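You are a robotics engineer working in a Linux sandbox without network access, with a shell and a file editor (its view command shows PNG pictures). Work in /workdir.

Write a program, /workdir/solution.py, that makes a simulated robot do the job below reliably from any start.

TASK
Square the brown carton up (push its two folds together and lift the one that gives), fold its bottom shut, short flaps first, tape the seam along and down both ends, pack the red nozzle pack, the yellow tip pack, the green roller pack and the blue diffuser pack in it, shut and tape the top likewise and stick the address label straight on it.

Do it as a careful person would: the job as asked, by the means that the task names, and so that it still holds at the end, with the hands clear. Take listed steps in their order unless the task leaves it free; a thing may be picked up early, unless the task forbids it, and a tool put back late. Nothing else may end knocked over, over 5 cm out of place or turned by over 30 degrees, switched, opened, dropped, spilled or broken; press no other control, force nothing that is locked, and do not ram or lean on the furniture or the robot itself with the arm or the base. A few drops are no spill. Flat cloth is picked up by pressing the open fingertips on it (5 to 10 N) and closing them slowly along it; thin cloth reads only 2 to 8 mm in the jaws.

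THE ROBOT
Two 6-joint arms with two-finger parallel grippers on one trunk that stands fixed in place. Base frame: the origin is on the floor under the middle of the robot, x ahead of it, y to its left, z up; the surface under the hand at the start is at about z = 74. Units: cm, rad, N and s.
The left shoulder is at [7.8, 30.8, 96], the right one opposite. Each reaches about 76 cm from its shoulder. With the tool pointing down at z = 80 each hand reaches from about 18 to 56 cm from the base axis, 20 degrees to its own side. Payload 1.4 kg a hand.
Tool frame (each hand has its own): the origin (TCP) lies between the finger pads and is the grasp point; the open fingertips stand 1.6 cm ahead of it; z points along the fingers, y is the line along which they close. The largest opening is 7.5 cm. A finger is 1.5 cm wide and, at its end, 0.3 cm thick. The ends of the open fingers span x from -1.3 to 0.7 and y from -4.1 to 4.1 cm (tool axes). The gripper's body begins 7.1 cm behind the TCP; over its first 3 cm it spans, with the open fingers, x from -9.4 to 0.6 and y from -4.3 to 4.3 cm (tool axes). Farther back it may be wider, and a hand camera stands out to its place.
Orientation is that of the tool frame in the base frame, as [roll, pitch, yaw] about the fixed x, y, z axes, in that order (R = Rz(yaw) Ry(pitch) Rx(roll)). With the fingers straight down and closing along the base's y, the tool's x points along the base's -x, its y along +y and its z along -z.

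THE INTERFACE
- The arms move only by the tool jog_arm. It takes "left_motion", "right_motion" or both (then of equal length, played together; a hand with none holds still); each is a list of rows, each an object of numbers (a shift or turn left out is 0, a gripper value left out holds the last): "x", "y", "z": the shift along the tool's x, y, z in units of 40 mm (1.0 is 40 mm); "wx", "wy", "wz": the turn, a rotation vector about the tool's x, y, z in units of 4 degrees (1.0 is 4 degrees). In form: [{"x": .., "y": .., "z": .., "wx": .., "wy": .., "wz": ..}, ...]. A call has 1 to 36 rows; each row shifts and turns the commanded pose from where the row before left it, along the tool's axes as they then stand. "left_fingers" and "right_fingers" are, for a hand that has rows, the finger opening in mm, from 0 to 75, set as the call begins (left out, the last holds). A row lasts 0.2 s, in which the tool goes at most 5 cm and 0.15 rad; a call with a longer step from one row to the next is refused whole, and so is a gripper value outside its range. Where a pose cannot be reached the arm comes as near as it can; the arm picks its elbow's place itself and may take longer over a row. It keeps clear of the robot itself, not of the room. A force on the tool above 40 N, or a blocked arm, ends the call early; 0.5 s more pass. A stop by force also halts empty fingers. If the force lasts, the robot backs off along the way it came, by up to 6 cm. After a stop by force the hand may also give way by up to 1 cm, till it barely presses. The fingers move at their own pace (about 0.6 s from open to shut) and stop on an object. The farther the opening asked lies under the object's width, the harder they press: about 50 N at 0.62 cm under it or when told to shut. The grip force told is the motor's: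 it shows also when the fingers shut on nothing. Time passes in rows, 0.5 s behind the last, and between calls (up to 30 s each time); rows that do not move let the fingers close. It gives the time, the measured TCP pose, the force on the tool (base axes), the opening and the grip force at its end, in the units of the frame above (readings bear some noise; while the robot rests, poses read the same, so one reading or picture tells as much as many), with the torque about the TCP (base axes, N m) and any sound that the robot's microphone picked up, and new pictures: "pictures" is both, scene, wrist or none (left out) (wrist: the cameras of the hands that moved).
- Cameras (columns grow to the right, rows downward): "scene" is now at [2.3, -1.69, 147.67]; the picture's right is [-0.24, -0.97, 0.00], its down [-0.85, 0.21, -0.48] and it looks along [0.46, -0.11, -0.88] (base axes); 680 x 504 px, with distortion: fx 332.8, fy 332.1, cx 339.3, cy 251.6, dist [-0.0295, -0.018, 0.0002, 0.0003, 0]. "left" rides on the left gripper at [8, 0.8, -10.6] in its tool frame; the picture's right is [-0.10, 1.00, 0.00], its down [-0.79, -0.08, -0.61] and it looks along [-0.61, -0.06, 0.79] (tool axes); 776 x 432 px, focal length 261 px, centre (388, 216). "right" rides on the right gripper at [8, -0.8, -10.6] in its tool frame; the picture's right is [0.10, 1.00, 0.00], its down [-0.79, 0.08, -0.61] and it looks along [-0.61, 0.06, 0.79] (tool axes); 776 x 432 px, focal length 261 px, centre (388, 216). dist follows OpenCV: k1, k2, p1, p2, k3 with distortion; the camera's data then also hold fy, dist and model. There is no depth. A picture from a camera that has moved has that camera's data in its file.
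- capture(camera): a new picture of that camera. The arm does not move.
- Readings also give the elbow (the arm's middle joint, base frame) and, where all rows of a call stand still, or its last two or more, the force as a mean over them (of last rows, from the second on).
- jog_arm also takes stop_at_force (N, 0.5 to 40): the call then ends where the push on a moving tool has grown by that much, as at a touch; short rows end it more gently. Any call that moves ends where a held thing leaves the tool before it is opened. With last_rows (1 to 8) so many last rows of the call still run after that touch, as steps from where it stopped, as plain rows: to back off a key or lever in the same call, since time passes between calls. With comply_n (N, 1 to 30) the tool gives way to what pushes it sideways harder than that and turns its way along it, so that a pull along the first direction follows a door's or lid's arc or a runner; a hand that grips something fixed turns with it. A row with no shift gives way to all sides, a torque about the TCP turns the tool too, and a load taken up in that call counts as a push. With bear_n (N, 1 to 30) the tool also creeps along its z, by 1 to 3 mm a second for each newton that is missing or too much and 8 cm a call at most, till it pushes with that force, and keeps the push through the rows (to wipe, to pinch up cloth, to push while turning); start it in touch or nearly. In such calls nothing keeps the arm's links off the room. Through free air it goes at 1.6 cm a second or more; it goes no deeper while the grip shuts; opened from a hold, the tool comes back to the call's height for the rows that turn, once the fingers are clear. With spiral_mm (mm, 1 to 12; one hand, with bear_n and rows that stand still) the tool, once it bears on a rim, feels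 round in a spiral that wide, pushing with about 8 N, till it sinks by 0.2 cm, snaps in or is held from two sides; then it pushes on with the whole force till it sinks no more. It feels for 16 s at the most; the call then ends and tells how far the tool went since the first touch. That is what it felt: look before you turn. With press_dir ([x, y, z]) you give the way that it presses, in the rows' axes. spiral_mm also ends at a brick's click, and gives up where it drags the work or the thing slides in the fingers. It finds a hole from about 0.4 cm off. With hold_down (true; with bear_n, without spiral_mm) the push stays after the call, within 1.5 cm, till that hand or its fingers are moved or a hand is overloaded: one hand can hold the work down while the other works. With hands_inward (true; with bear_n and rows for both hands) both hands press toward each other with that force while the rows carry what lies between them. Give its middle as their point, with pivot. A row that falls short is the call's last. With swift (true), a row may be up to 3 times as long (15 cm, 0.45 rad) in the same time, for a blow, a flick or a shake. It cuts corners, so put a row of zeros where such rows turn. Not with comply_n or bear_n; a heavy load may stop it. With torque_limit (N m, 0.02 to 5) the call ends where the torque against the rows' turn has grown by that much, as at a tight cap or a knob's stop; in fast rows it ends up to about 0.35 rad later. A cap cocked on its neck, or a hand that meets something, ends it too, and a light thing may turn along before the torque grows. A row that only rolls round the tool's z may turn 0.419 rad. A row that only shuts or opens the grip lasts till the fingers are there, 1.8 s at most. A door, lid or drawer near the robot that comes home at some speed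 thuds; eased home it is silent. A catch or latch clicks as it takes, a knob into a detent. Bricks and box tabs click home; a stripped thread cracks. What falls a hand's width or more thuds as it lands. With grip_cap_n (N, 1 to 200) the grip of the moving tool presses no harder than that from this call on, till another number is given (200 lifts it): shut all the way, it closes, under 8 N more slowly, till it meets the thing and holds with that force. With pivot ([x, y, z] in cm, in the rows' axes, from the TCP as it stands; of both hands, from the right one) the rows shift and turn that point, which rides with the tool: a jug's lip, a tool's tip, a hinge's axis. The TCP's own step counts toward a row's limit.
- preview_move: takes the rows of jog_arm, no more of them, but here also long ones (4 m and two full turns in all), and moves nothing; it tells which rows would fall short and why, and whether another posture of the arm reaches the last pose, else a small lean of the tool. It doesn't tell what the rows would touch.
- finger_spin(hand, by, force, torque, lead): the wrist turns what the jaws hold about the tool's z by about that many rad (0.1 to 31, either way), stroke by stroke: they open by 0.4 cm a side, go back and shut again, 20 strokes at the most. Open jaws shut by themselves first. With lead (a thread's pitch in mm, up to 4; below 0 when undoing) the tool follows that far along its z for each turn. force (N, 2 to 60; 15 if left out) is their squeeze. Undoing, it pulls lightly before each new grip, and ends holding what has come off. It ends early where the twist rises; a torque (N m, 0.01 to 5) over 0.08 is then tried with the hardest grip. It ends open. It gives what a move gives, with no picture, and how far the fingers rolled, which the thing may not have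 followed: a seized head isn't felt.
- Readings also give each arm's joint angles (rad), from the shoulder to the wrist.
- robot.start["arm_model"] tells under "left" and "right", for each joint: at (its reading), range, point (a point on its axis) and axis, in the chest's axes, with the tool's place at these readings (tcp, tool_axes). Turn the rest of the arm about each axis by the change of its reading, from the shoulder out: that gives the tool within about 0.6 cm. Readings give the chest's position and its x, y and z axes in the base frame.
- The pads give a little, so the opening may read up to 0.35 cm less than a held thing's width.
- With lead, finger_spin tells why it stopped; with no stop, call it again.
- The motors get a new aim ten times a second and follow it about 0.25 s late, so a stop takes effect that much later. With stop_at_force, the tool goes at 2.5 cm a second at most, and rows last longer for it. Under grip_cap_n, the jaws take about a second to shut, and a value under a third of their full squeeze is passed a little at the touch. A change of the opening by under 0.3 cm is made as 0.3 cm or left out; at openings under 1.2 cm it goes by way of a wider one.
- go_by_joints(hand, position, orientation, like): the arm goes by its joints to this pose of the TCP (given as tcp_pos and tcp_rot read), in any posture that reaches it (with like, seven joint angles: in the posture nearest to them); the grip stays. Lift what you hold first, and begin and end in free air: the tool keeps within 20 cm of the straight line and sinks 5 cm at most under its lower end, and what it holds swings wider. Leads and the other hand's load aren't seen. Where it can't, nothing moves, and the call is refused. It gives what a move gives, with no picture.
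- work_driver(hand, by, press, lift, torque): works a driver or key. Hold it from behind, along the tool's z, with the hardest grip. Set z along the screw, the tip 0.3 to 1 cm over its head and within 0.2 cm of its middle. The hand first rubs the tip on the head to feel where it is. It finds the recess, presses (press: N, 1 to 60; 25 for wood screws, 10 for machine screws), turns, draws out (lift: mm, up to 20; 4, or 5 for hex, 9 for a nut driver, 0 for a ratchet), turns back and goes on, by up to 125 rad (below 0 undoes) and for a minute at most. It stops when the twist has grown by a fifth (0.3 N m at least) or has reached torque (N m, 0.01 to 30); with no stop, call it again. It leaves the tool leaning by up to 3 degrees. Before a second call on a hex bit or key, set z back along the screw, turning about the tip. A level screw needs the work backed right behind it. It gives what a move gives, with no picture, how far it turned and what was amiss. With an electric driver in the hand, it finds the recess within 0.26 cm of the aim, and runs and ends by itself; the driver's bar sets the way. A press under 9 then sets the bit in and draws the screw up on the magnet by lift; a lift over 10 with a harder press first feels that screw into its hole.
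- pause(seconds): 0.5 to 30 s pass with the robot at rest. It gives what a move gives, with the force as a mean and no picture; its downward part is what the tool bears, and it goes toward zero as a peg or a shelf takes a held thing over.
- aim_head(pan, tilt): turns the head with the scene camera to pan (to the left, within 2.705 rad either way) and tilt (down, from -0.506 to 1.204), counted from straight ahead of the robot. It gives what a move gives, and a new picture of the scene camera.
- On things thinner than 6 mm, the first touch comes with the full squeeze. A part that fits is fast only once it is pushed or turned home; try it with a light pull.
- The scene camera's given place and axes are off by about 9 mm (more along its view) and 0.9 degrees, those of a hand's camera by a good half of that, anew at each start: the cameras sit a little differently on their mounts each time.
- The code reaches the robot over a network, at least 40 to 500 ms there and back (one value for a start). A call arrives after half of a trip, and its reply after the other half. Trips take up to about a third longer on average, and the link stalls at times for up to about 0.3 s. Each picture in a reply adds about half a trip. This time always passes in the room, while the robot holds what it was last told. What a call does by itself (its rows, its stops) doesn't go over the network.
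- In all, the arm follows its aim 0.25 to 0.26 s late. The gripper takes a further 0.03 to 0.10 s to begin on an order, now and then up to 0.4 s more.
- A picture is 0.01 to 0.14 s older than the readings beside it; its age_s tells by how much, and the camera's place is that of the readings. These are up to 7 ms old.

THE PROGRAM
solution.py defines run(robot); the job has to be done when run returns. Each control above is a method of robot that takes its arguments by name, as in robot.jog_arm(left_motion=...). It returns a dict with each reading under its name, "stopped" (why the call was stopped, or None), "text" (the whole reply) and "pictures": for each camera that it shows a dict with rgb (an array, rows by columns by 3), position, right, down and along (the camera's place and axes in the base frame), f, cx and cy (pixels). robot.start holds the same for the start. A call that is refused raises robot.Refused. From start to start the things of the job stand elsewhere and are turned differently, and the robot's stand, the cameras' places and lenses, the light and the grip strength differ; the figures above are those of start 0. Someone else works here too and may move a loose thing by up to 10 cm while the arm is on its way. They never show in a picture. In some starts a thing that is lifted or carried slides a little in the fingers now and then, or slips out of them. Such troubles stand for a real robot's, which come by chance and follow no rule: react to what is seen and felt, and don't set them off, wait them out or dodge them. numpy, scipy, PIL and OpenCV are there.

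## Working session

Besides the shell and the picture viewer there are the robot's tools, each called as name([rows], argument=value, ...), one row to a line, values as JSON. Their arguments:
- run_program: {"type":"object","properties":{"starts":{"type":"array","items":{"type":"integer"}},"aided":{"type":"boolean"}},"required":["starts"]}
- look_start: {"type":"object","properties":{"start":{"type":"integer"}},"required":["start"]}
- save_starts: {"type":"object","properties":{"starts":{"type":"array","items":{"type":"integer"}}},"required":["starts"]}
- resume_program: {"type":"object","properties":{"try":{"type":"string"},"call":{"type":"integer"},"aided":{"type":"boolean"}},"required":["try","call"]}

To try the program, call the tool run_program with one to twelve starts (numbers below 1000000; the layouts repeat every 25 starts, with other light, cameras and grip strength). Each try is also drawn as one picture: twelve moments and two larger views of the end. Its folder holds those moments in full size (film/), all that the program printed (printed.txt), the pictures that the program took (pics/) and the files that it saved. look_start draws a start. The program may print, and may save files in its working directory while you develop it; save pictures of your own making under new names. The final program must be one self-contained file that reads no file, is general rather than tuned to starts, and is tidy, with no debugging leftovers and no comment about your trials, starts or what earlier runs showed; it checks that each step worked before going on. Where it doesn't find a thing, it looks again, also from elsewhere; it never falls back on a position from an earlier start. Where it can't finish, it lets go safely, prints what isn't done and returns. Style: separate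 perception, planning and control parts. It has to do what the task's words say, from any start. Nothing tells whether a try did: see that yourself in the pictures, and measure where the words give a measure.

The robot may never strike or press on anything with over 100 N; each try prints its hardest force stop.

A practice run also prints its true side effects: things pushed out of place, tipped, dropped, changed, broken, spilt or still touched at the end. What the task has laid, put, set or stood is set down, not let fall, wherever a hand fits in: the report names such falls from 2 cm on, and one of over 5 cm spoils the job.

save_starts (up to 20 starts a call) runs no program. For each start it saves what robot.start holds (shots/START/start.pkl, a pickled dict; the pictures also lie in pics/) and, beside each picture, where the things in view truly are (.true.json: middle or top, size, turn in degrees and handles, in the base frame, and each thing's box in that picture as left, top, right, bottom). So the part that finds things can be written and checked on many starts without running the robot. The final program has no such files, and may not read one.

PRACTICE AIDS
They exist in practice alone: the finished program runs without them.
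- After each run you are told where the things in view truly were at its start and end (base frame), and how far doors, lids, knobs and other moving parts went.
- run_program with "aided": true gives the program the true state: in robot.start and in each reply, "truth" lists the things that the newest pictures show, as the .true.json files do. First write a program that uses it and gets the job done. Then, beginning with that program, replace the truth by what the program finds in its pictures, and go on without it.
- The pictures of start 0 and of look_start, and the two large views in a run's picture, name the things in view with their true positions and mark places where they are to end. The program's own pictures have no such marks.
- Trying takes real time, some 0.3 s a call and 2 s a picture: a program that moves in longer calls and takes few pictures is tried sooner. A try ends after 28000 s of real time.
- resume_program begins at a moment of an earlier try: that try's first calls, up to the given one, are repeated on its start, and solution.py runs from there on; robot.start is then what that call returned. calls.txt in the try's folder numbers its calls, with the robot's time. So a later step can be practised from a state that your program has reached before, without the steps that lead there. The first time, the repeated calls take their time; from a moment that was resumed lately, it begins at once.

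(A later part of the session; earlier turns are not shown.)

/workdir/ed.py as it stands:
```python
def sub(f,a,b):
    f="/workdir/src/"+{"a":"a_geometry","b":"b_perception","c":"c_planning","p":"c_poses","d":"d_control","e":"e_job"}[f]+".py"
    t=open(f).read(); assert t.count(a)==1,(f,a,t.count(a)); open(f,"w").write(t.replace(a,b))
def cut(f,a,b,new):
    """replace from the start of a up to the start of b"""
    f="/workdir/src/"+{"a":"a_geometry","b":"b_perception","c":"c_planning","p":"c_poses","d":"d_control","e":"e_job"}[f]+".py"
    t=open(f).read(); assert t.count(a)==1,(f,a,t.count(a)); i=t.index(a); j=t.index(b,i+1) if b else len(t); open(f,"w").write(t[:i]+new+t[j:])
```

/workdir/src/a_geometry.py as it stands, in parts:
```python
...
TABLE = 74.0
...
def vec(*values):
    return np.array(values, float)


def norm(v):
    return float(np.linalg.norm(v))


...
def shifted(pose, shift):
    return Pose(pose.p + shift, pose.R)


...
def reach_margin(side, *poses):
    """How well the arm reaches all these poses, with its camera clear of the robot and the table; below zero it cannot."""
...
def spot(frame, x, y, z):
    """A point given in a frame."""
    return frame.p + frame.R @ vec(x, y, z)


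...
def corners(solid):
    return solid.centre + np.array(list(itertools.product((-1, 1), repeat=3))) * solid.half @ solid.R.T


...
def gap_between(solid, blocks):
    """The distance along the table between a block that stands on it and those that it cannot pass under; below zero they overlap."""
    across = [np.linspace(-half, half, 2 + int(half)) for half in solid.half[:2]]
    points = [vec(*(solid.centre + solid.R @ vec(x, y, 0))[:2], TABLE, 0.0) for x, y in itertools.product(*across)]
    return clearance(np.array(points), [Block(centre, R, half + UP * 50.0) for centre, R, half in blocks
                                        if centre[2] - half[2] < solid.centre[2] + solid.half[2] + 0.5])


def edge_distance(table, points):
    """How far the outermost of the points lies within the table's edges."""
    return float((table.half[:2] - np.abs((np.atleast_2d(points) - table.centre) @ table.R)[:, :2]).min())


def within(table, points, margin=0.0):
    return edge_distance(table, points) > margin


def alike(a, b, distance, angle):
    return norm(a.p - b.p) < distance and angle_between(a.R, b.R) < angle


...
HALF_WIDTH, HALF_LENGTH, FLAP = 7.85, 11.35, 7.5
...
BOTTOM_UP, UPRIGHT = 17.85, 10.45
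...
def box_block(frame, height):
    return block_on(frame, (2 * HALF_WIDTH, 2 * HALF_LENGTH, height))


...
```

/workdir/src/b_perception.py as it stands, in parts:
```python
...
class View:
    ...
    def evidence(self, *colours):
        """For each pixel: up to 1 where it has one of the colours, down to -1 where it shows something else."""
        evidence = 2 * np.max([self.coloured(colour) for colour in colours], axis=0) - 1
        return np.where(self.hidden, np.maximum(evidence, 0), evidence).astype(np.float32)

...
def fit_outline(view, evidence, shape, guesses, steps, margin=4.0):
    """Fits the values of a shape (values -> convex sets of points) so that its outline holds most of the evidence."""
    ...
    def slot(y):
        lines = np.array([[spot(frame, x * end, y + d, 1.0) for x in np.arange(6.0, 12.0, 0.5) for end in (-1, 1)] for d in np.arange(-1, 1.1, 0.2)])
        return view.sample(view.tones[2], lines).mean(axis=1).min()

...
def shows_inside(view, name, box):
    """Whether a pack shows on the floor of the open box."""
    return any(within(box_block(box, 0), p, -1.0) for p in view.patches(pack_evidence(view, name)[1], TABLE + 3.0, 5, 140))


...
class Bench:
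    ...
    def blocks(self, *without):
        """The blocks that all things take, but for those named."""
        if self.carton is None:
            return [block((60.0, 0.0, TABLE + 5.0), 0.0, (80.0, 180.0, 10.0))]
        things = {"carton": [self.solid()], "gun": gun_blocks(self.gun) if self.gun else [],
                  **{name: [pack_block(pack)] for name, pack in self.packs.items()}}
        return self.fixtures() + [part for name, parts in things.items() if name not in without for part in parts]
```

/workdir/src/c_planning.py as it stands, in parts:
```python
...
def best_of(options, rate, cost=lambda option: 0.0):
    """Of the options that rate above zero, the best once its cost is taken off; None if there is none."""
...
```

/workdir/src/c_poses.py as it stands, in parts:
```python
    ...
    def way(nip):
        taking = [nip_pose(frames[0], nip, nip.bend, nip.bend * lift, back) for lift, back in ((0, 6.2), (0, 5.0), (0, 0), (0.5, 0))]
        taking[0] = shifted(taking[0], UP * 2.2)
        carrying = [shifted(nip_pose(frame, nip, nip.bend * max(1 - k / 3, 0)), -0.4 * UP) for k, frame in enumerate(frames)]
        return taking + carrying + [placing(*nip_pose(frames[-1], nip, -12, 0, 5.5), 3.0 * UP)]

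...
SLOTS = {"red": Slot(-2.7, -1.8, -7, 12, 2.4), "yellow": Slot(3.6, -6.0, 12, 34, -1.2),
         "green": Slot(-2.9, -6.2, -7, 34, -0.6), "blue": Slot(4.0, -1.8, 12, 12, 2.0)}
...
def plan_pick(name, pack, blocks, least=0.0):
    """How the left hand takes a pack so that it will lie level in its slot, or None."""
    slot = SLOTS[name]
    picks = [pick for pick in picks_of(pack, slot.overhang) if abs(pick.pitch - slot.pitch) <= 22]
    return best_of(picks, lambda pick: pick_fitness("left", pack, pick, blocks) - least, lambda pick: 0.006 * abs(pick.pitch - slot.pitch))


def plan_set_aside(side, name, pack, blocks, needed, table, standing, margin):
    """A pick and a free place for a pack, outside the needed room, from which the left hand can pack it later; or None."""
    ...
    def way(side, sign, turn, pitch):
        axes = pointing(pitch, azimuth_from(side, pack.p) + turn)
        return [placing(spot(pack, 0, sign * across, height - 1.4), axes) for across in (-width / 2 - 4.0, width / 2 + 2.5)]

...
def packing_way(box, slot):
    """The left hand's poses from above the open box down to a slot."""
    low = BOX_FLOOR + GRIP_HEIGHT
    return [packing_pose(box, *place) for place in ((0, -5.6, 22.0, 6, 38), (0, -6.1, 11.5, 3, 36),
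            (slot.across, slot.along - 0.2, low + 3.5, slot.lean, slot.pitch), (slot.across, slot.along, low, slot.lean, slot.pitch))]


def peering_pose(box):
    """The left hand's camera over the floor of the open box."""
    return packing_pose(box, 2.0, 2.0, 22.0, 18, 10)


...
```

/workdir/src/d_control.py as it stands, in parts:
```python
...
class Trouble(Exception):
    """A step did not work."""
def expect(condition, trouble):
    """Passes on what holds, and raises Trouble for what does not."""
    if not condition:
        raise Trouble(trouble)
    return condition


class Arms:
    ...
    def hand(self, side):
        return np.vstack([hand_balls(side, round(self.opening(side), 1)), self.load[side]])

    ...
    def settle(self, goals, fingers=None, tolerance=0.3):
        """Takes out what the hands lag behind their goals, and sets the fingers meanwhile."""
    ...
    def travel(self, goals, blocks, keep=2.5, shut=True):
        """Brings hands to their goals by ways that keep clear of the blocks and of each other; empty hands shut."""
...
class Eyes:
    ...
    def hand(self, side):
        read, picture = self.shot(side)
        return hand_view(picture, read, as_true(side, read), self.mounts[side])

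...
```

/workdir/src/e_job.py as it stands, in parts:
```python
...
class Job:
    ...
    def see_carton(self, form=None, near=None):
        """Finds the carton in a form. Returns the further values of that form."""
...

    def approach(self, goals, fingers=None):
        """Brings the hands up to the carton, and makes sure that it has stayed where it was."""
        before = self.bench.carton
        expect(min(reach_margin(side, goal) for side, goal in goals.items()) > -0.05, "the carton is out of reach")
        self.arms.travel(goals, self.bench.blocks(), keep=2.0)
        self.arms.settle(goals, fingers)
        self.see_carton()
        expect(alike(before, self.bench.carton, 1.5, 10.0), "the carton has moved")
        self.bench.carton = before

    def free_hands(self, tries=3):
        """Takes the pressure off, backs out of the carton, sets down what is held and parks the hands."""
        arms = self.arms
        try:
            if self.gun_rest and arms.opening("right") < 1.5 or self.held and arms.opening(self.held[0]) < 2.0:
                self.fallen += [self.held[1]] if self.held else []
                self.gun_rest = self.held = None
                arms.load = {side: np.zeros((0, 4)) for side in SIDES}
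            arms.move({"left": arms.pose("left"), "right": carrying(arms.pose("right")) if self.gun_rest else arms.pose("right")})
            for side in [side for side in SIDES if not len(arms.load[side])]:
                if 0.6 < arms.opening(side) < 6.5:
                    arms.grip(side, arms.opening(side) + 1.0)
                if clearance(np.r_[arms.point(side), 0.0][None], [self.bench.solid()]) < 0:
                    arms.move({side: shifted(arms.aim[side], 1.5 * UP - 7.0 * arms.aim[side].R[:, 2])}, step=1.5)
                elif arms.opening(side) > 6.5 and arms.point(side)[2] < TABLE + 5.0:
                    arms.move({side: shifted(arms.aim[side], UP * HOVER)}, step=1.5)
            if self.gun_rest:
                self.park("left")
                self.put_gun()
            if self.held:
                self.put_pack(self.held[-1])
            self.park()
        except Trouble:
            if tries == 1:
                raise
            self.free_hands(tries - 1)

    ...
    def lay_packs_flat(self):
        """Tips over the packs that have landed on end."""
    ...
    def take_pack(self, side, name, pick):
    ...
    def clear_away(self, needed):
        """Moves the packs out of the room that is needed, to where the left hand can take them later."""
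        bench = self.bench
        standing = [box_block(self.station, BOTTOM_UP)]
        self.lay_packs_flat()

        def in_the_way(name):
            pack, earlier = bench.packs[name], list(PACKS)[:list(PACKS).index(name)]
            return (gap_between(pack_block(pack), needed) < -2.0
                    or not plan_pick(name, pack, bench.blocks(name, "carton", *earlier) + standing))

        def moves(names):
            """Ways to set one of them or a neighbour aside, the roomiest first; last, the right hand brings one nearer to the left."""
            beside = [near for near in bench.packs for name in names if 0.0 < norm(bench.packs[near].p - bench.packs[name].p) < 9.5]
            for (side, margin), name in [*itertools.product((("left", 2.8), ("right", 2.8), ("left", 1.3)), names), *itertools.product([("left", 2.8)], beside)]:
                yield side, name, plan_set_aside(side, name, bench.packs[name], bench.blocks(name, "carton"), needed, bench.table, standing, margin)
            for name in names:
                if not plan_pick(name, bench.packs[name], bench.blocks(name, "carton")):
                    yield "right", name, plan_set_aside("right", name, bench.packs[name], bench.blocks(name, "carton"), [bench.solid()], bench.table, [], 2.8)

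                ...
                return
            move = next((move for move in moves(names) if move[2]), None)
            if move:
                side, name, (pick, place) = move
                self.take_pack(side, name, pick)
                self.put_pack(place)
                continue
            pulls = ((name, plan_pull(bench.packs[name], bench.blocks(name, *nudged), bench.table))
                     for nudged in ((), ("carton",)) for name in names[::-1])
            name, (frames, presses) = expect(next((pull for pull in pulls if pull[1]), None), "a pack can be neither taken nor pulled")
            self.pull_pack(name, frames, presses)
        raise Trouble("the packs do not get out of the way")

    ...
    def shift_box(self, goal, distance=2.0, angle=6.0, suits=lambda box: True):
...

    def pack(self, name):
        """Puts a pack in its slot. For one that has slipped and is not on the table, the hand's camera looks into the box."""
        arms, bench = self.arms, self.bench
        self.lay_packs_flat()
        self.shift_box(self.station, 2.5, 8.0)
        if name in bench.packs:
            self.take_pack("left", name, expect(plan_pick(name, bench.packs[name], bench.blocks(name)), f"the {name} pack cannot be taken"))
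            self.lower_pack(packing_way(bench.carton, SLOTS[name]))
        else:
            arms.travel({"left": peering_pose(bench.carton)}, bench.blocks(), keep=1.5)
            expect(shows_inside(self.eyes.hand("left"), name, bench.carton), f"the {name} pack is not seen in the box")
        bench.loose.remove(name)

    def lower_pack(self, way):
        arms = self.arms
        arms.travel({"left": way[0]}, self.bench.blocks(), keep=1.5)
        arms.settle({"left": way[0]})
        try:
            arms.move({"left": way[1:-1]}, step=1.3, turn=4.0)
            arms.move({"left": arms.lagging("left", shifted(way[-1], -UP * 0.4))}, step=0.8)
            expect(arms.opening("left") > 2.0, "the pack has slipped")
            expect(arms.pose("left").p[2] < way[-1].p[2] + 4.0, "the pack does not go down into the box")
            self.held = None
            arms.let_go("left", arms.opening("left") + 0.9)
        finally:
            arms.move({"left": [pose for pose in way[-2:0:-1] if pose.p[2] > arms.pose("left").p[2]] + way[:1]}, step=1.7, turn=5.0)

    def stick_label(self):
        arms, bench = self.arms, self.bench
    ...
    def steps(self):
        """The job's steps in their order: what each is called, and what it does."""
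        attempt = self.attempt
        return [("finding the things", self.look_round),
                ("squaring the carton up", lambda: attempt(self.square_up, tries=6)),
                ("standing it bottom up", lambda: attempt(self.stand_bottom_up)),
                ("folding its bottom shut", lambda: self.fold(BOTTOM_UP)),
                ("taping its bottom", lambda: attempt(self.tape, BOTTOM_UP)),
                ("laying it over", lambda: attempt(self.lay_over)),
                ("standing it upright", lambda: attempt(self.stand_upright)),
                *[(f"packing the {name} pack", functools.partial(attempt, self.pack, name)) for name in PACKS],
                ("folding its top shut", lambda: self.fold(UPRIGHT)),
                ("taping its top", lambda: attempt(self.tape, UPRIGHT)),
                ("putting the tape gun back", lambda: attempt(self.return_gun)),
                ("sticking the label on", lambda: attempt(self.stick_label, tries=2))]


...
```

```bash
cd /workdir && grep -n "def search_card" -A42 src/b_perception.py; grep -n "def find_carton" -A30 src/b_perception.py; grep -n "def find_roller" -A30 src/b_perception.py; grep -n "def plan_pick" -A32 src/c_poses.py; grep -n "def plan_set_aside" -A36 src/c_poses.py;  grep -n "def plan_shift" -A30 src/c_poses.py; grep -n "class Bench" -A50 src/*.py
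```

```text
319:def search_card(view, table, evidence, shape, *guessing):
320-    """The best fit of a shape of the carton to the large patches of card, among the fits that lie on the table."""
321-    card = cv2.morphologyEx((view.coloured("card") > 0.5).astype(np.uint8), cv2.MORPH_CLOSE, np.ones((5, 5)))
322-    middles = [p for p in view.patches(card, TABLE + 5.0, 250, 2500) if within(table, p, -6.0)][:2]
323-    fits = [search(view, evidence, shape, [middle], *guessing) for middle in middles]
324-    return min((fit for fit in fits if within(table, vec(*fit.values[:2], TABLE))), key=lambda fit: fit.misfit, default=NO_FIT)
325-
326-
327-def find_flat_carton(view, table):
328-    """The flat carton; the slots between its flaps tell its two ends apart."""
329-    fit = search_card(view, table, view.evidence("card"), flat_shape, range(0, 180, 10))
330-    if fit.values is None:
331-        return fit
332-    frame = on_table(*fit.values)
333-
334-    def slot(y):
335-        lines = np.array([[spot(frame, x * end, y + d, 1.0) for x in np.arange(6.0, 12.0, 0.5) for end in (-1, 1)] for d in np.arange(-1, 1.1, 0.2)])
336-        return view.sample(view.tones[2], lines).mean(axis=1).min()
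337-
338-    if slot(FLAT_MIDDLE - 3.5) < slot(FLAT_MIDDLE + 3.5):
339-        return fit._replace(values=vec(*spot(frame, 0, 2 * FLAT_MIDDLE, 0)[:2], wrap(fit.values[2] + 180)))
340-    return fit._replace(values=vec(*fit.values[:2], wrap(fit.values[2])))
341-
342-
343-def filled_in(mask):
344-    """A mask with each of its patches made convex."""
345-    filled = np.zeros(mask.shape, np.uint8)
346-    for contour in cv2.findContours(mask.astype(np.uint8), cv2.RETR_EXTERNAL, cv2.CHAIN_APPROX_SIMPLE)[0]:
347-        cv2.fillConvexPoly(filled, cv2.convexHull(contour), 1)
348-    return filled
349-
350-
351-def pack_evidence(view, name):
352-    """A pack's colour and the white print that borders on it, as evidence and as a mask."""
353-    colour, white = view.coloured(name) > 0.5, view.coloured("white") > 0.5
354-    _, prints, stats, _ = cv2.connectedComponentsWithStats(white.astype(np.uint8))
355-    beside = np.unique(prints[white & (cv2.dilate(colour.astype(np.uint8), np.ones((5, 5))) > 0)])
356-    white = np.isin(prints, beside[stats[beside, cv2.CC_STAT_AREA] < 2 * colour.sum()])
357-    filled = filled_in(cv2.morphologyEx((colour | white).astype(np.uint8), cv2.MORPH_CLOSE, np.ones((3, 3))))
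358-    return np.maximum(view.evidence(name), 2.0 * (white | cv2.erode(filled, np.ones((3, 3)))) - 1).astype(np.float32), filled
359-
360-
361-def find_pack(view, name, table, taken=(), fallen=False):
424:def find_carton(view, table, form, near):
425-    """The carton in a form, where it is expected or else anywhere."""
426-    card = cv2.morphologyEx((view.coloured("card") > 0.5).astype(np.uint8), cv2.MORPH_CLOSE, np.ones((3, 3)))
427-    holes = np.zeros(card.shape, np.uint8)
428-    cv2.drawContours(holes, cv2.findContours(card, cv2.RETR_EXTERNAL, cv2.CHAIN_APPROX_SIMPLE)[0], -1, 1, -1)
429-    evidence = np.maximum(view.evidence("card"), 2.0 * cv2.erode(holes, np.ones((3, 3))) - 1).astype(np.float32)
430-    evidence[cv2.dilate(view.coloured("tape").astype(np.float32), np.ones((3, 3))) > 0.9] = 0.0
431-    steps, yaw = (10.0,) * len(form.more), yaw_of(near.R)
432-
433-    def fitted(place, *choices):
434-        return fit_outline(view, evidence, form.shape, [(*place, *more) for more in choices], (1.0, 1.0, 4.0, *steps))
435-
436-    fit = fitted((*near.p[:2], yaw), form.more, *form.others)
437-    if form is FLAT:
438-        return fit if trusted(fit) else find_flat_carton(view, table)
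439-    if not trusted(fit) or fit.misfit > 0.025:
440-        anywhere = search_card(view, table, evidence, form.shape, yaw + np.arange(-80, 90, 10), form.more, steps)
441-        if trusted(anywhere) and (not trusted(fit) or anywhere.misfit < 0.6 * fit.misfit and norm(anywhere.values[:2] - fit.values[:2]) < 15.0):
442-            fit = anywhere
443-    return fitted(fit.values[:3], *form.others) if form.others and trusted(fit) else fit
444-
445-
446-def find_pack_below(view, name, near):
447-    """A pack as a hand's camera sees it, between the dark fingers. A flat view tells distances poorly, so in one a small
448-    shift along the line of sight does not count."""
449-    evidence, _ = pack_evidence(view, name)
450-    evidence = np.where(view.tones[2] < -1.0, np.maximum(evidence, 0), evidence)
451-    guesses = [(near.p[0] + x, near.p[1] + y, yaw_of(near.R)) for x in (-1.5, 0, 1.5) for y in (-1.5, 0, 1.5)]
452-    fit = fit_outline(view, evidence, pack_shape(near.size), guesses, (0.7, 0.7, 5.0), 2.0)
453-    sight = near.p + UP * near.size[2] / 2 - view.position
454-    away, doubt = unit(sight[:2]), np.interp(-sight[2] / norm(sight[:2]), (0.6, 1.0), (2.5, 0.0))
458:def find_roller(view, gun):
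459-    """The gun in the hand, near a pose; the first two values tell how far its roller is off along x and y."""
460-    strip = np.vstack([cylinder(GUN_ROLLER, ROLLER_RADIUS, TAPE_WIDTH / 2), [(7.5, -2.2, z) for z in (-2.4, 2.4)]])
461-    parts = strip, cylinder(GUN_ROLL, ROLL_RADIUS, TAPE_WIDTH / 2), corners(GUN_HANDLE)
462-
463-    def shape(values):
464-        turned = rot_x(values[2]) @ rot_y(values[3]) @ gun.R
465-        return [spot(gun, *GUN_ROLLER) + vec(*values[:2], 0) + (part - GUN_ROLLER) @ turned.T for part in parts]
466-
467-    guesses = [(x, y, 0, 0) for x in (-2, 0, 2) for y in (-2, 0, 2)]
468-    return fit_outline(view, view.evidence("gun"), shape, guesses, (0.8, 0.8, 3.0, 3.0), 1.5)
469-
470-
471:def find_roller_end(view, box, place):
472-    """The roller on the box's top, near a place in the box's frame, by its black end; the values tell how far it is off."""
473-    disc = cylinder(np.zeros(3), 0.7, 0.0)[:18:2] @ rot_y(90).T
474-    offsets = np.array([(x, y, 0.0) for x in np.arange(-2.5, 2.55, 0.1) for y in np.arange(-1.6, 1.7, 0.2)])
475-    on, *beyond = (view.sample(view.tones[2], box.p + (place + offsets[:, None] + disc - AHEAD * out) @ box.R.T).mean(axis=1)
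476-                   for out in (2.7, 3.8, 4.4, 5.0))
477-    contrast = np.min(beyond, axis=0) - on - 0.05 * np.linalg.norm(offsets, axis=1)
478-    return Fit(offsets[contrast.argmax()], 0.0, contrast.max())
479-
480-
481-def flap_lightness(view, box, top, flap):
482-    """How light it is where a folded short flap should lie; where that stands up, the box's dim inside shows instead."""
483-    points = np.array([[spot(box, x, flap.out[1] * y, top + flap.rise) for x in np.arange(0.0, 6.1, 0.5)] for y in np.arange(5.0, 10.1, 0.5)])
484-    return float(np.percentile(view.sample(view.tones[2], points), 10))
485-
486-
487-def find_flap_gap(view, box, hinge):
488-    """The dark gap between the long flaps that have sprung back, from a hand above it; the values are its middle and width."""
489-    across = np.arange(-7.0, 7.01, 0.1)
490-    points = box.p + np.array([[(x, y, hinge + 4.6) for x in across] for y in np.arange(2.0, 9.6, 0.25)]) @ box.R.T
491-    light = np.sort(view.sample(np.log(view.rgb[..., 0] + 10.0), points), axis=0)[:15].mean(axis=0)
492-    rise = np.convolve(light, np.r_[np.ones(6), 0, -np.ones(6)] / 6, "same")
493-    first, last = max(((a, b) for a in range(10, 115) for b in range(a + 15, min(a + 80, 131))), key=lambda edges: rise[edges[1]] - rise[edges[0]])
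494-    return Fit(vec((across[first] + across[last]) / 2, across[last] - across[first]), 0.0, min(rise[last], -rise[first]))
495-
496-
497-def top_face(view, solid):
498-    """What the top of a box shows: its "open" inside, a "taped" seam or "plain" card."""
499-    _, strength, light = view.tones
500-    lines = np.array([[solid.centre + solid.R @ (solid.half * (x, y, 1)) for y in np.linspace(-0.7, 0.7, 15)] for x in np.linspace(-0.7, 0.7, 15)])
501-    if np.median(view.sample(light, lines)) < -0.25:
359:def plan_pick(name, pack, blocks, least=0.0):
360-    """How the left hand takes a pack so that it will lie level in its slot, or None."""
361-    slot = SLOTS[name]
362-    picks = [pick for pick in picks_of(pack, slot.overhang) if abs(pick.pitch - slot.pitch) <= 22]
363-    return best_of(picks, lambda pick: pick_fitness("left", pack, pick, blocks) - least, lambda pick: 0.006 * abs(pick.pitch - slot.pitch))
364-
365-
366-def plan_set_aside(side, name, pack, blocks, needed, table, standing, margin):
367-    """A pick and a free place for a pack, outside the needed room, from which the left hand can pack it later; or None."""
368-    def rate(option):
369-        pick, place = option
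370-        solid, straight = pack_block(place), pick._replace(skew=0)
371-        if not within(table, corners(solid), margin) or reach_margin(side, pick_pose(place, straight)) < 0.02:
372-            return -1.0
373-        room = min(gap_between(solid, needed) + 2.8 - margin, gap_between(solid, blocks) - margin)
374-        if room < 0 or not plan_pick(name, place, [*blocks, *standing], 0.04):
375-            return -1.0
376-        return min(0.08 + room / 25, usable[pick], pick_fitness(side, place, straight, blocks))
377-
378-    usable = {pick: pick_fitness(side, pack, pick, blocks) - 0.02 for pick in picks_of(pack, 0.0, (0, 14, -14, 27, -27, 38, -38))}
379-    picks = sorted((pick for pick in usable if usable[pick] > 0), key=lambda pick: 0.002 * abs(pick.pitch - 25) + 0.005 * abs(pick.skew) - usable[pick])
380-    options = [(pick, Pack(*on_table(x, y, azimuth - pick.azimuth), pack.size)) for pick in picks[:3] for azimuth in (-90, -45, 0, 45)
381-               for x in np.arange(26.0, 66.0, 2.5) for y in np.arange(-10.0, 45.0, 2.5)]
382-    return best_of(options, rate, lambda option: 0.0012 * norm(option[1].p - vec(42, 38, TABLE)) + 0.003 * abs(option[0].skew))
383-
384-
385-def plan_tipping(pack, blocks, table):
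386-    """A hand, and its poses before and after it pushes the top of a standing pack over; or None."""
387-    length, width, height = pack.size
388-
389-    def way(side, sign, turn, pitch):
390-        axes = pointing(pitch, azimuth_from(side, pack.p) + turn)
391-        return [placing(spot(pack, 0, sign * across, height - 1.4), axes) for across in (-width / 2 - 4.0, width / 2 + 2.5)]
366:def plan_set_aside(side, name, pack, blocks, needed, table, standing, margin):
367-    """A pick and a free place for a pack, outside the needed room, from which the left hand can pack it later; or None."""
368-    def rate(option):
369-        pick, place = option
370-        solid, straight = pack_block(place), pick._replace(skew=0)
371-        if not within(table, corners(solid), margin) or reach_margin(side, pick_pose(place, straight)) < 0.02:
372-            return -1.0
373-        room = min(gap_between(solid, needed) + 2.8 - margin, gap_between(solid, blocks) - margin)
374-        if room < 0 or not plan_pick(name, place, [*blocks, *standing], 0.04):
375-            return -1.0
376-        return min(0.08 + room / 25, usable[pick], pick_fitness(side, place, straight, blocks))
377-
378-    usable = {pick: pick_fitness(side, pack, pick, blocks) - 0.02 for pick in picks_of(pack, 0.0, (0, 14, -14, 27, -27, 38, -38))}
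379-    picks = sorted((pick for pick in usable if usable[pick] > 0), key=lambda pick: 0.002 * abs(pick.pitch - 25) + 0.005 * abs(pick.skew) - usable[pick])
380-    options = [(pick, Pack(*on_table(x, y, azimuth - pick.azimuth), pack.size)) for pick in picks[:3] for azimuth in (-90, -45, 0, 45)
381-               for x in np.arange(26.0, 66.0, 2.5) for y in np.arange(-10.0, 45.0, 2.5)]
382-    return best_of(options, rate, lambda option: 0.0012 * norm(option[1].p - vec(42, 38, TABLE)) + 0.003 * abs(option[0].skew))
383-
384-
385-def plan_tipping(pack, blocks, table):
386-    """A hand, and its poses before and after it pushes the top of a standing pack over; or None."""
387-    length, width, height = pack.size
388-
389-    def way(side, sign, turn, pitch):
390-        axes = pointing(pitch, azimuth_from(side, pack.p) + turn)
391-        return [placing(spot(pack, 0, sign * across, height - 1.4), axes) for across in (-width / 2 - 4.0, width / 2 + 2.5)]
392-
393-    def rate(choice):
394-        side, (start, end) = choice[0], way(*choice)
395-        lying = block_on(pack, (length, height, width), y=choice[1] * (width + height) / 2)
396-        return min(fitness(side, [start], hand_balls(side, 0.0), [*blocks, pack_block(pack)]), fitness(side, [end], hand_balls(side, 0.0), blocks),
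397-                   gap_between(lying, blocks) / 30 + 0.01, edge_distance(table, corners(lying)) / 30)
398-
399-    choice = best_of(itertools.product(SIDES, (-1, 1), (0, -40, 40), (10, 25, 40)), rate, lambda choice: 0.001 * choice[3])
400-    return choice and (choice[0], way(*choice))
401-
402-
209:def plan_shift(box, goal, form, blocks):
210-    """Where the box can be slid and turned to, the goal or part of the way, with the frames and holds for it; or None.
211-    A standing box is held by that pair of walls which faces the hands best."""
212-    for part, (aside, least) in itertools.product((1.0, 0.6, 0.35), ((0.0, 0.04), (-4.5, 0.04), (0.0, 0.0), (-4.5, 0.0))):
213-        place = between(box, goal, part)
214-        turns = sorted((0, -90, 90) if form.standing else (0,), key=lambda turn: abs(yaw_of(between(box, place, 0.5).R) + turn))
215-        for turn in turns[:2]:
216-            frames = [Pose(frame.p + frame.R @ rot_z(turn) @ vec(aside, 0, form.firm), frame.R @ rot_z(turn)) for frame in sweep(box, place)]
217-            holds = plan_holds(frames, [hold._replace(half=HALF_WIDTH) if turn else hold for hold in LEVEL_HOLDS], form.solid(box), blocks, least)
218-            if holds:
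219-                return place, frames, holds
220-    return None
221-
222-
223-def plan_roll(start, end, ahead, carton, blocks):
224-    """Frames and holds that roll the box forward onto the face that lies ahead of the grip; None if none do."""
225-    high = start.p[2] - TABLE
226-
227-    def edge(angle):
228-        return rot_y(angle) @ vec(ahead, 0, -high)
229-
230-    def landed(angle):
231-        return Pose(spot(end, -high, 0, 0) - end.R @ edge(angle), end.R)
232-
233-    for turn in (90, 85, 80, 75, 70):
234-        frames = [start]
235-        for t in np.linspace(0, 1, 7):
236-            p, R = between(start, landed(turn), t)
237-            frames.append(Pose(vec(*p[:2], TABLE + 1.5 - edge(turn * t)[2]), R @ rot_y(turn * t)))
238-        frames += [Pose(landed(angle).p - UP * sink, end.R @ rot_y(turn)) for angle, sink in ((turn, 0), (45 + turn / 2, 0.3), (90, 0.3))]
239-        holds = plan_holds(frames, ROLLING_HOLDS, carton, blocks, 0.03)
src/b_perception.py:532:class Bench:
src/b_perception.py-533-    """Where the things were last seen. Packs that are not yet in the box are loose; those on the table have a place."""
src/b_perception.py-534-
src/b_perception.py-535-    def __init__(self):
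src/b_perception.py-536-        self.table = self.label = self.gun = self.carton = None
src/b_perception.py-537-        self.form, self.leaflet, self.packs, self.loose = FLAT, [], {}, list(PACKS)
src/b_perception.py-538-
src/b_perception.py-539-    def solid(self):
src/b_perception.py-540-        return self.form.solid(self.carton)
src/b_perception.py-541-
src/b_perception.py-542-    def fixtures(self, *without):
src/b_perception.py-543-        return [*self.leaflet, feeder_block(self.label)] + [label_block(self.label)] * ("label" not in without)
src/b_perception.py-544-
src/b_perception.py-545-    def blocks(self, *without):
src/b_perception.py-546-        """The blocks that all things take, but for those named."""
src/b_perception.py-547-        if self.carton is None:
src/b_perception.py-548-            return [block((60.0, 0.0, TABLE + 5.0), 0.0, (80.0, 180.0, 10.0))]
src/b_perception.py-549-        things = {"carton": [self.solid()], "gun": gun_blocks(self.gun) if self.gun else [],
src/b_perception.py-550-                  **{name: [pack_block(pack)] for name, pack in self.packs.items()}}
src/b_perception.py-551-        return self.fixtures() + [part for name, parts in things.items() if name not in without for part in parts]
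```

```bash
cd /workdir && grep -n "def best_of" -A14 src/*.py; grep -n "def gap_between" -A12 src/*.py; grep -n "def box_block" -A6 src/*.py; grep -n "def plan_station" -A22 src/*.py; grep -n "def plan_taping_place" -A16 src/*.py; grep -n "def room_needed" -A8 src/*.py; grep -n "def plan_pull" -A24 src/*.py; grep -n "def within" -A6 src/*.py;  grep -n "^BOTTOM_UP\|^UPRIGHT\|^FLAP\b\|^FLAP,\|BOTTOM_UP,.*=" src/a_geometry.py; grep "TROUBLE\|STEP\|STOPPED" runs/119_start222/trace.txt | tail -12; grep "TROUBLE\|STEP\|STOPPED" runs/119_start220/trace.txt | tail -12
```

```text
src/c_planning.py:61:def best_of(options, rate, cost=lambda option: 0.0):
src/c_planning.py-62-    """Of the options that rate above zero, the best once its cost is taken off; None if there is none."""
src/c_planning.py-63-    best, highest = None, -np.inf
src/c_planning.py-64-    for price, option in sorted(((cost(option), option) for option in options), key=lambda pair: pair[0]):
src/c_planning.py-65-        if 0.15 - price <= highest:
src/c_planning.py-66-            break
src/c_planning.py-67-        rating = min(rate(option), 0.15)
src/c_planning.py-68-        if rating > 0 and rating - price > highest:
src/c_planning.py-69-            best, highest = option, rating - price
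src/c_planning.py-70-    return best
src/c_planning.py-71-
src/c_planning.py-72-
src/c_planning.py-73-def joint_line(a, b):
src/c_planning.py-74-    count = int(np.abs((b - a) * (12, 12, 8, 8, 8, 8)).max()) + 1
src/c_planning.py-75-    return [a + (b - a) * (k + 1) / count for k in range(count)]
src/a_geometry.py:277:def gap_between(solid, blocks):
src/a_geometry.py-278-    """The distance along the table between a block that stands on it and those that it cannot pass under; below zero they overlap."""
src/a_geometry.py-279-    across = [np.linspace(-half, half, 2 + int(half)) for half in solid.half[:2]]
src/a_geometry.py-280-    points = [vec(*(solid.centre + solid.R @ vec(x, y, 0))[:2], TABLE, 0.0) for x, y in itertools.product(*across)]
src/a_geometry.py-281-    return clearance(np.array(points), [Block(centre, R, half + UP * 50.0) for centre, R, half in blocks
src/a_geometry.py-282-                                        if centre[2] - half[2] < solid.centre[2] + solid.half[2] + 0.5])
src/a_geometry.py-283-
src/a_geometry.py-284-
src/a_geometry.py-285-def edge_distance(table, points):
src/a_geometry.py-286-    """How far the outermost of the points lies within the table's edges."""
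src/a_geometry.py-287-    return float((table.half[:2] - np.abs((np.atleast_2d(points) - table.centre) @ table.R)[:, :2]).min())
src/a_geometry.py-288-
src/a_geometry.py-289-
src/a_geometry.py:333:def box_block(frame, height):
src/a_geometry.py-334-    return block_on(frame, (2 * HALF_WIDTH, 2 * HALF_LENGTH, height))
src/a_geometry.py-335-
src/a_geometry.py-336-
src/a_geometry.py-337-def pack_block(pack):
src/a_geometry.py-338-    return block_on(pack, pack.size)
src/a_geometry.py-339-
src/c_poses.py:419:def plan_station(blocks, table):
src/c_poses.py-420-    """Where the box stands while it is rolled and packed and its short flaps are folded."""
src/c_poses.py-421-    def rate(box):
src/c_poses.py-422-        packing = [pose for slot in SLOTS.values() for pose in packing_way(box, slot)]
src/c_poses.py-423-        rating = min(0.06 + edge_distance(table, corners(box_block(box, 0))) / 25, 0.04 + gap_between(block_on(box, (26, 24, 1)), blocks) / 25,
src/c_poses.py-424-                     0.04 + fitness("left", packing, hand_balls("left", 0.0), blocks),
src/c_poses.py-425-                     *(0.04 + tucking_fitness(box, top, blocks) for top in (BOTTOM_UP, UPRIGHT)))
src/c_poses.py-426-        grip = shifted(box, UP * HALF_WIDTH)
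src/c_poses.py-427-        return rating if rating > 0.03 and plan_roll(grip, box, BOTTOM_UP - ROLLING_GRIP, box_block(box, 0), blocks) else 0.0
src/c_poses.py-428-
src/c_poses.py-429-    places = [on_table(x, y, 0) for x in range(34, 52) for y in range(-9, 6)]
src/c_poses.py-430-    return best_of(places, rate, lambda box: 0.004 * norm(box.p - vec(42.5, -3.5, TABLE)))
src/c_poses.py-431-
src/c_poses.py-432-
src/c_poses.py-433-def room_needed(station):
src/c_poses.py-434-    """The room that the box and the hands take at the station, with what the box hides behind it."""
src/c_poses.py-435-    return [block_on(station, (80.0, 60.0, 10.0), x=22.0, y=-12.0)]
src/c_poses.py-436-
src/c_poses.py-437-
src/c_poses.py-438-# --- The tape gun ---
src/c_poses.py-439-
src/c_poses.py-440-GUN_GRASP = Pose(vec(-5.8, -1.75, -0.8), pointing(-12, 180))
src/c_poses.py-441-GUN_MIDDLE, GUN_WEIGHT = vec(2.2, -1.0, 0.0), 5.0
src/c_poses.py:584:def plan_taping_place(station, top, blocks, table):
src/c_poses.py-585-    """Where and how the box stands while its long flaps are folded and it is taped."""
src/c_poses.py-586-    def rate(box):
src/c_poses.py-587-        margin = taping_fitness(box, top, blocks, table)
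src/c_poses.py-588-        if margin <= 0:
src/c_poses.py-589-            return margin
src/c_poses.py-590-        swept = min(gap_between(box_block(frame, 1), blocks) for frame in sweep(station, box))
src/c_poses.py-591-        return min(margin, swept / 15, 0.04 + folding_fitness(box, top, blocks))
src/c_poses.py-592-
src/c_poses.py-593-    places = [on_table(x, y, yaw) for x in np.arange(38, 51, 1.0) for y in np.arange(-15, 4, 1.5) for yaw in (55, 57, 59, 61)]
src/c_poses.py-594-    return best_of(places, rate, lambda box: 0.002 * norm(box.p - vec(43.0, -10.0, TABLE)) + 0.002 * abs(yaw_of(box.R) - 59))
src/c_poses.py-595-
src/c_poses.py-596-
src/c_poses.py-597-# --- The label ---
src/c_poses.py-598-
src/c_poses.py-599-# How the label is held: the hand's azimuth as seen from the label, how steeply it dips, and the camera's side.
src/c_poses.py-600-Pinch = namedtuple("Pinch", "swing dip camera")
src/c_poses.py:433:def room_needed(station):
src/c_poses.py-434-    """The room that the box and the hands take at the station, with what the box hides behind it."""
src/c_poses.py-435-    return [block_on(station, (80.0, 60.0, 10.0), x=22.0, y=-12.0)]
src/c_poses.py-436-
src/c_poses.py-437-
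src/c_poses.py-438-# --- The tape gun ---
src/c_poses.py-439-
src/c_poses.py-440-GUN_GRASP = Pose(vec(-5.8, -1.75, -0.8), pointing(-12, 180))
src/c_poses.py-441-GUN_MIDDLE, GUN_WEIGHT = vec(2.2, -1.0, 0.0), 5.0
src/c_poses.py:47:def plan_pull(pack, blocks, table):
src/c_poses.py-48-    """Frames and a press by which a fingertip, hooked over a pack's far edge, draws it nearer; None if there are none."""
src/c_poses.py-49-    for side in sorted(SIDES, key=lambda side: norm(pack.p - SHOULDER[side])):
src/c_poses.py-50-        for swing in (0, 25, -25):
src/c_poses.py-51-            away = rot_z(azimuth_from(side, pack.p) + swing) @ AHEAD
src/c_poses.py-52-            frames = sweep(pack, shifted(pack, -3.5 * away), 3)
src/c_poses.py-53-            edge = 0.5 / np.abs(pack.R.T @ away / pack.size).max()
src/c_poses.py-54-            if min(gap_between(block_on(frame, pack.size), blocks) for frame in frames[1:]) > 0.5:
src/c_poses.py-55-                press = plan_press(side, frames, [tuple(pack.R.T @ away * (edge + 1.3) + UP * (pack.size[2] - 0.4))], blocks, table)
src/c_poses.py-56-                if press:
src/c_poses.py-57-                    return frames, {side: press}
src/c_poses.py-58-    return None
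src/c_poses.py-59-
src/c_poses.py-60-
src/c_poses.py-61-def sweep(start, goal, count=5):
src/c_poses.py-62-    return [between(start, goal, t) for t in np.linspace(0, 1, count)]
src/c_poses.py-63-
src/c_poses.py-64-
src/c_poses.py-65-def plan_drag(start, goal, blocks, table):
src/c_poses.py-66-    """Frames and two presses that drag the flat carton to a goal, or as far towards it as one go allows; None if none do."""
src/c_poses.py-67-    points = {"left": [(x, y, 1.1) for y in (5, 8, 0) for x in (0, -4, 4, 9, -9)],
src/c_poses.py-68-              "right": [(x, y, 1.3) for y in (-19, -15, -23) for x in (0, -4, 4, 9, -9)]}
src/c_poses.py-69-    for part in (1.0, 0.6, 0.35):
src/c_poses.py-70-        frames = sweep(start, between(start, goal, part))
src/c_poses.py-71-        presses = {side: plan_press(side, frames, points[side], blocks, table) for side in SIDES}
src/a_geometry.py:206:def within_reach(side, pose):
src/a_geometry.py-207-    """The pose itself, or the one that the arm comes to with its joints held just within their limits."""
src/a_geometry.py-208-    q, margin = solve_joints(side, pose)
src/a_geometry.py-209-    if margin > 0.01 and q[2] > STRAIGHTEST:
src/a_geometry.py-210-        return pose
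src/a_geometry.py-211-    q[1] -= max(STRAIGHTEST - q[2], 0) / 2
src/a_geometry.py-212-    q[3] -= max(STRAIGHTEST - q[2], 0) / 2
--
src/a_geometry.py:290:def within(table, points, margin=0.0):
src/a_geometry.py-291-    return edge_distance(table, points) > margin
src/a_geometry.py-292-
src/a_geometry.py-293-
src/a_geometry.py-294-def alike(a, b, distance, angle):
src/a_geometry.py-295-    return norm(a.p - b.p) < distance and angle_between(a.R, b.R) < angle
src/a_geometry.py-296-
303:BOTTOM_UP, UPRIGHT = 17.85, 10.45
=== STEP 1 squaring the carton up at call 38
=== STEP 2 standing it bottom up at call 98
=== STEP 3 folding its bottom shut at call 111
=== STEP 4 taping its bottom at call 168
=== STEP 5 laying it over at call 263
=== STEP 6 standing it upright at call 281
=== STEP 7 packing the red pack at call 289
#297 725 move<travel<lower_pack<pack L[47.9 8.3 102.7] F[2 -1 1] g1.8 STOPPED stopped in row 12 (left hand): the held thing left the tool; the commanded pose is now the measured one HEARD thud | red=[54.1 12.4 75.5],-89,t0
TROUBLE a move was stopped: stopped in row 12 (left hand): the held thing left the tool; the commanded pose is now the measured one @ send < <genexpr>
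TROUBLE the red pack cannot be taken @ pack < attempt
TROUBLE the red pack cannot be taken @ pack < attempt
TROUBLE the red pack cannot be taken @ pack < attempt
=== STEP 2 standing it bottom up at call 104
=== STEP 3 folding its bottom shut at call 117
=== STEP 4 taping its bottom at call 172
=== STEP 5 laying it over at call 263
=== STEP 6 standing it upright at call 286
=== STEP 7 packing the red pack at call 295
=== STEP 8 packing the yellow pack at call 308
=== STEP 9 packing the green pack at call 320
=== STEP 10 packing the blue pack at call 332
=== STEP 11 folding its top shut at call 345
TROUBLE the carton is not seen as it should be @ see_carton < approach
TROUBLE the carton is not seen as it should be @ see_carton < attempt
```

```bash
cd /workdir && cp -r src src_bak14 && PYTHONPATH=/workdir python3 - <<'EOF'
from ed import sub,cut
sub("b","within(table, vec(*fit.values[:2], TABLE)))","within(table, vec(*fit.values[:2], TABLE), -4.0))")
sub("b",'''    return fit_outline(view, view.evidence("gun"), shape, guesses, (0.8, 0.8, 3.0, 3.0), 1.5)
''','''    evidence = view.evidence("gun")
    despite_glare = cv2.morphologyEx((evidence > 0.8).astype(np.uint8), cv2.MORPH_CLOSE, np.ones((23, 1)))
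    return fit_outline(view, np.maximum(evidence, 2.0 * despite_glare - 1).astype(np.float32), shape, guesses, (0.8, 0.8, 3.0, 3.0), 1.5)
''')
cut("e","    def approach(self, goals, fingers=None):","    def free_hands(",'''    def confirm_carton(self, distance=1.5):
        """Makes sure that the carton has stayed where it was."""
        before = self.bench.carton
        self.see_carton()
        expect(alike(before, self.bench.carton, distance, 10.0), "the carton has moved")
        self.bench.carton = before

    def approach(self, goals, fingers=None):
        expect(min(reach_margin(side, goal) for side, goal in goals.items()) > -0.05, "the carton is out of reach")
        self.arms.travel(goals, self.bench.blocks(), keep=2.0)
        self.arms.settle(goals, fingers)
        self.confirm_carton()

''')
sub("e",'''        arms.settle({"left": way[0]})
        try:
''','''        arms.settle({"left": way[0]})
        self.confirm_carton()
        try:
''')
sub("e",'''+ way[:1]}, step=1.7, turn=5.0)
''','''+ way[:1]}, step=1.7, turn=5.0)
        self.confirm_carton(2.5)
''')
sub("e",'''        standing = [box_block(self.station, BOTTOM_UP)]
''','''        standing, low = [box_block(self.station, BOTTOM_UP)], () if bench.form.standing else ("carton",)
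''')
sub("e",'''plan_set_aside(side, name, bench.packs[name], bench.blocks(name, "carton"), needed''','''plan_set_aside(side, name, bench.packs[name], bench.blocks(name, *low), needed''')
sub("e",'''                if not plan_pick(name, bench.packs[name], bench.blocks(name, "carton")):
                    yield "right", name, plan_set_aside("right", name, bench.packs[name], bench.blocks(name, "carton"), [bench''','''                if not plan_pick(name, bench.packs[name], bench.blocks(name, *low)):
                    yield "right", name, plan_set_aside("right", name, bench.packs[name], bench.blocks(name, *low), [bench''')
sub("e",'''for nudged in ((), ("carton",)) for name''','''for nudged in ((), low) for name''')
cut("e","    def pack(self, name):","    def lower_pack(",'''    def make_way(self, point):
        """Shifts the box away from a point on the table, where a pack has or may have come down."""
        place = plan_making_way(self.station, point, self.bench.blocks("carton"), self.bench.table)
        self.shift_box(expect(place, "there is no room to shift the box"), 3.0, 12.0)

    def pack(self, name):
        """Puts a pack in its slot. For one that has slipped and is not on the table, the hand's camera looks into the box."""
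        bench, standing = self.bench, [box_block(self.station, UPRIGHT + FLAP)]
        self.lay_packs_flat()
        if name in bench.packs and not plan_pick(name, bench.packs[name], bench.blocks(name) + standing):
            self.make_way(bench.packs[name].p)
            self.clear_away(standing)
        self.shift_box(self.station, 2.5, 8.0)
        if name in bench.packs:
            self.take_pack("left", name, expect(plan_pick(name, bench.packs[name], bench.blocks(name)), f"the {name} pack cannot be taken"))
            self.lower_pack(packing_way(bench.carton, SLOTS[name]))
        else:
            self.approach({"left": peering_pose(bench.carton)})
            if not shows_inside(self.eyes.hand("left"), name, bench.carton):
                self.make_way(spot(self.station, HALF_WIDTH, HALF_LENGTH, 0))
                raise Trouble(f"the {name} pack is not seen in the box")
        bench.loose.remove(name)

''')
sub("p",'''def room_needed(station):''','''def plan_making_way(station, point, blocks, table):
    """A free place near the station where the box stands far from a point, or None."""
    def rate(box):
        return min(gap_between(box_block(box, 1), blocks), edge_distance(table, corners(box_block(box, 0))) + 2.0) / 25

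    places = [shifted(station, vec(x, y, 0)) for x in (-4, 0, 4) for y in (-9, -6, 6, 9)]
    return best_of(places, rate, lambda box: -0.03 * norm(box.p - point))


def room_needed(station):''')
sub("e","functools.partial(attempt, self.pack, name))","functools.partial(attempt, self.pack, name, tries=6))")
EOF
grep -n "FLAP\b" src/a_geometry.py | head; grep -n "def peering_pose" -A8 src/*.py; grep -n "def plan_label" -A28 src/c_poses.py; grep -n "def laying_pose" -A10 src/c_poses.py; grep -n "def plan_dab" -A14 src/c_poses.py; grep -n "def travel" -A32 src/d_control.py
```

```text
300:HALF_WIDTH, HALF_LENGTH, FLAP = 7.85, 11.35, 7.5
src/c_poses.py:414:def peering_pose(box):
src/c_poses.py-415-    """The left hand's camera over the floor of the open box."""
src/c_poses.py-416-    return packing_pose(box, 2.0, 2.0, 22.0, 18, 10)
src/c_poses.py-417-
src/c_poses.py-418-
src/c_poses.py-419-def plan_station(blocks, table):
src/c_poses.py-420-    """Where the box stands while it is rolled and packed and its short flaps are folded."""
src/c_poses.py-421-    def rate(box):
src/c_poses.py-422-        packing = [pose for slot in SLOTS.values() for pose in packing_way(box, slot)]
625:def plan_label(label, box, blocks, table):
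626-    """A place for the box, best where it stands, and a pinch with which the label can be taken and laid on it; or None."""
627-    def rate(option):
628-        place, pinch = option
629-        solid = box_block(place, UPRIGHT)
630-        taking = [label_pose(label, pinch, along, height) for along, height in ((LABEL_OVERLAP, 0), (-2.5, 0), (-6, 5))]
631-        laying = [laying_pose(place, pinch, back, height) for back, height in ((0, 1.2), (0, 7), (7, 3))]
632-        margin = min(reach_margin("left", *taking, *laying), 0.1 + edge_distance(table, corners(solid)) / 30)
633-        if margin < 0:
634-            return margin
635-        margin = min(margin, fitness("left", taking, hand_balls("left", 3.0), [solid], blocks),
636-                     fitness("left", laying, hand_balls("left", 0.0), blocks, [solid]) + 0.05, gap_between(solid, blocks) / 15)
637-        return margin if margin < 0 or place is box or holdable(*place.p[:2], yaw_of(place.R)) else -1.0
638-
639-    @functools.lru_cache(maxsize=None)
640-    def holdable(*place):
641-        frame = on_table(*place)
642-        return plan_holds([shifted(frame, UP * shut_form(UPRIGHT).firm)] * 2, LEVEL_HOLDS, box_block(frame, UPRIGHT), blocks, 0.02)
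643-
644-    pinches = [Pinch(*values) for values in itertools.product((0, -10, 10, -20, 20, -30, 30), (14, 20, 26), (1, -1))]
645-    places = [box] + [on_table(box.p[0] + x, y, yaw) for x in (-6, -3, 0) for y in range(-24, 13, 3) for yaw in (0, 15, 30, 45)]
646-    return best_of(list(itertools.product(places, pinches)), rate,
647-                   lambda option: 0.001 * (abs(option[1].swing) + 2 * abs(option[1].dip - 18)) + 0.002 * norm(option[0].p - box.p)
648-                   + 0.08 * (option[0] is not box))
649-
650-
651-def plan_dab(box, blocks):
652-    """The pose of the shut right hand that presses on a point of the label, as a function of that point and the force."""
653-    def pose(axes, across, along, height, force=0.0):
619:def laying_pose(box, pinch, back, height, turn=0.0):
620-    """The left hand holding the label by its end over the box's top."""
621-    tip = spot(box, 0, LABEL_LENGTH / 2 - LABEL_OVERLAP + back, UPRIGHT + height)
622-    return placing(tip, leaning(yaw_of(box.R) - 90 + pinch.swing + turn, 90 - max(pinch.dip, 22), pinch.camera))
623-
624-
625-def plan_label(label, box, blocks, table):
626-    """A place for the box, best where it stands, and a pinch with which the label can be taken and laid on it; or None."""
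627-    def rate(option):
628-        place, pinch = option
629-        solid = box_block(place, UPRIGHT)
651:def plan_dab(box, blocks):
652-    """The pose of the shut right hand that presses on a point of the label, as a function of that point and the force."""
653-    def pose(axes, across, along, height, force=0.0):
654-        point = spot(box, across, along, UPRIGHT + height)
655-        return bearing("right", placing(point, box.R @ pointing(*axes)), (point, -UP * force))
656-
657-    def rate(axes):
658-        return 0.2 + fitness("right", [pose(axes, x, y, 0.0) for x in (-2.2, 2.2) for y in (-4.0, 4.0)], hand_balls("right", 0.0), blocks)
659-
660-    axes = max(itertools.product((20, 30, 40, 50), (20, 0, -20, -40)), key=lambda axes: min(rate(axes), 0.3) - 0.001 * (axes[0] - axes[1]))
661-    return functools.partial(pose, axes)
124:    def travel(self, goals, blocks, keep=2.5, shut=True):
125-        """Brings hands to their goals by ways that keep clear of the blocks and of each other; empty hands shut."""
126-        goals = {side: goal for side, goal in goals.items() if not alike(goal, self.aim[side], 0.05, 0.2)}
127-        hands = {side: self.hand(side) for side in SIDES}
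128-        ways = {}
129-        for order in itertools.permutations(goals):
130-            at, ways = dict(self.aim), {}
131-            for side in order:
132-                beside = arm_balls(other(side), at[other(side)], hands[other(side)])
133-                ways[side], at[side] = plan_travel(side, at[side], goals[side], hands[side], blocks, beside, keep), goals[side]
134-            if all(ways.values()):
135-                break
136-        expect(all(ways.values()), "there is no free way for a hand")
137-        both = len(ways) == 2 and in_step(ways, hands)
138-        for part in [both] if both else [{side: way} for side, way in ways.items()]:
139-            fingers = {side: 0.0 for side in part if shut and not len(self.load[side]) and self.opening(side) > 0.2
140-                       and clearance(arm_balls(side, self.pose(side), hands[side]), blocks) > 0.5}
141-            expect(self.move(part, step=4.8, turn=8.2, fingers=fingers), "a hand fell short on its way")
142-        for side in self.adrift & set(goals):
143-            self.aim[side] = self.anchor(side)
144-            self.move({side: goals[side]})
145-
146-    def pause(self, seconds):
147-        self.reply = self.robot.pause(seconds=seconds)
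148-
149-
150-class Eyes:
151-    """Takes pictures and finds the things in them."""
152-
153-    HEAD_POSES = ((0.0, 1.0), (-0.45, 0.95), (0.35, 1.0))
154-
155-    def __init__(self, robot, arms):
156-        self.robot, self.arms = robot, arms
```

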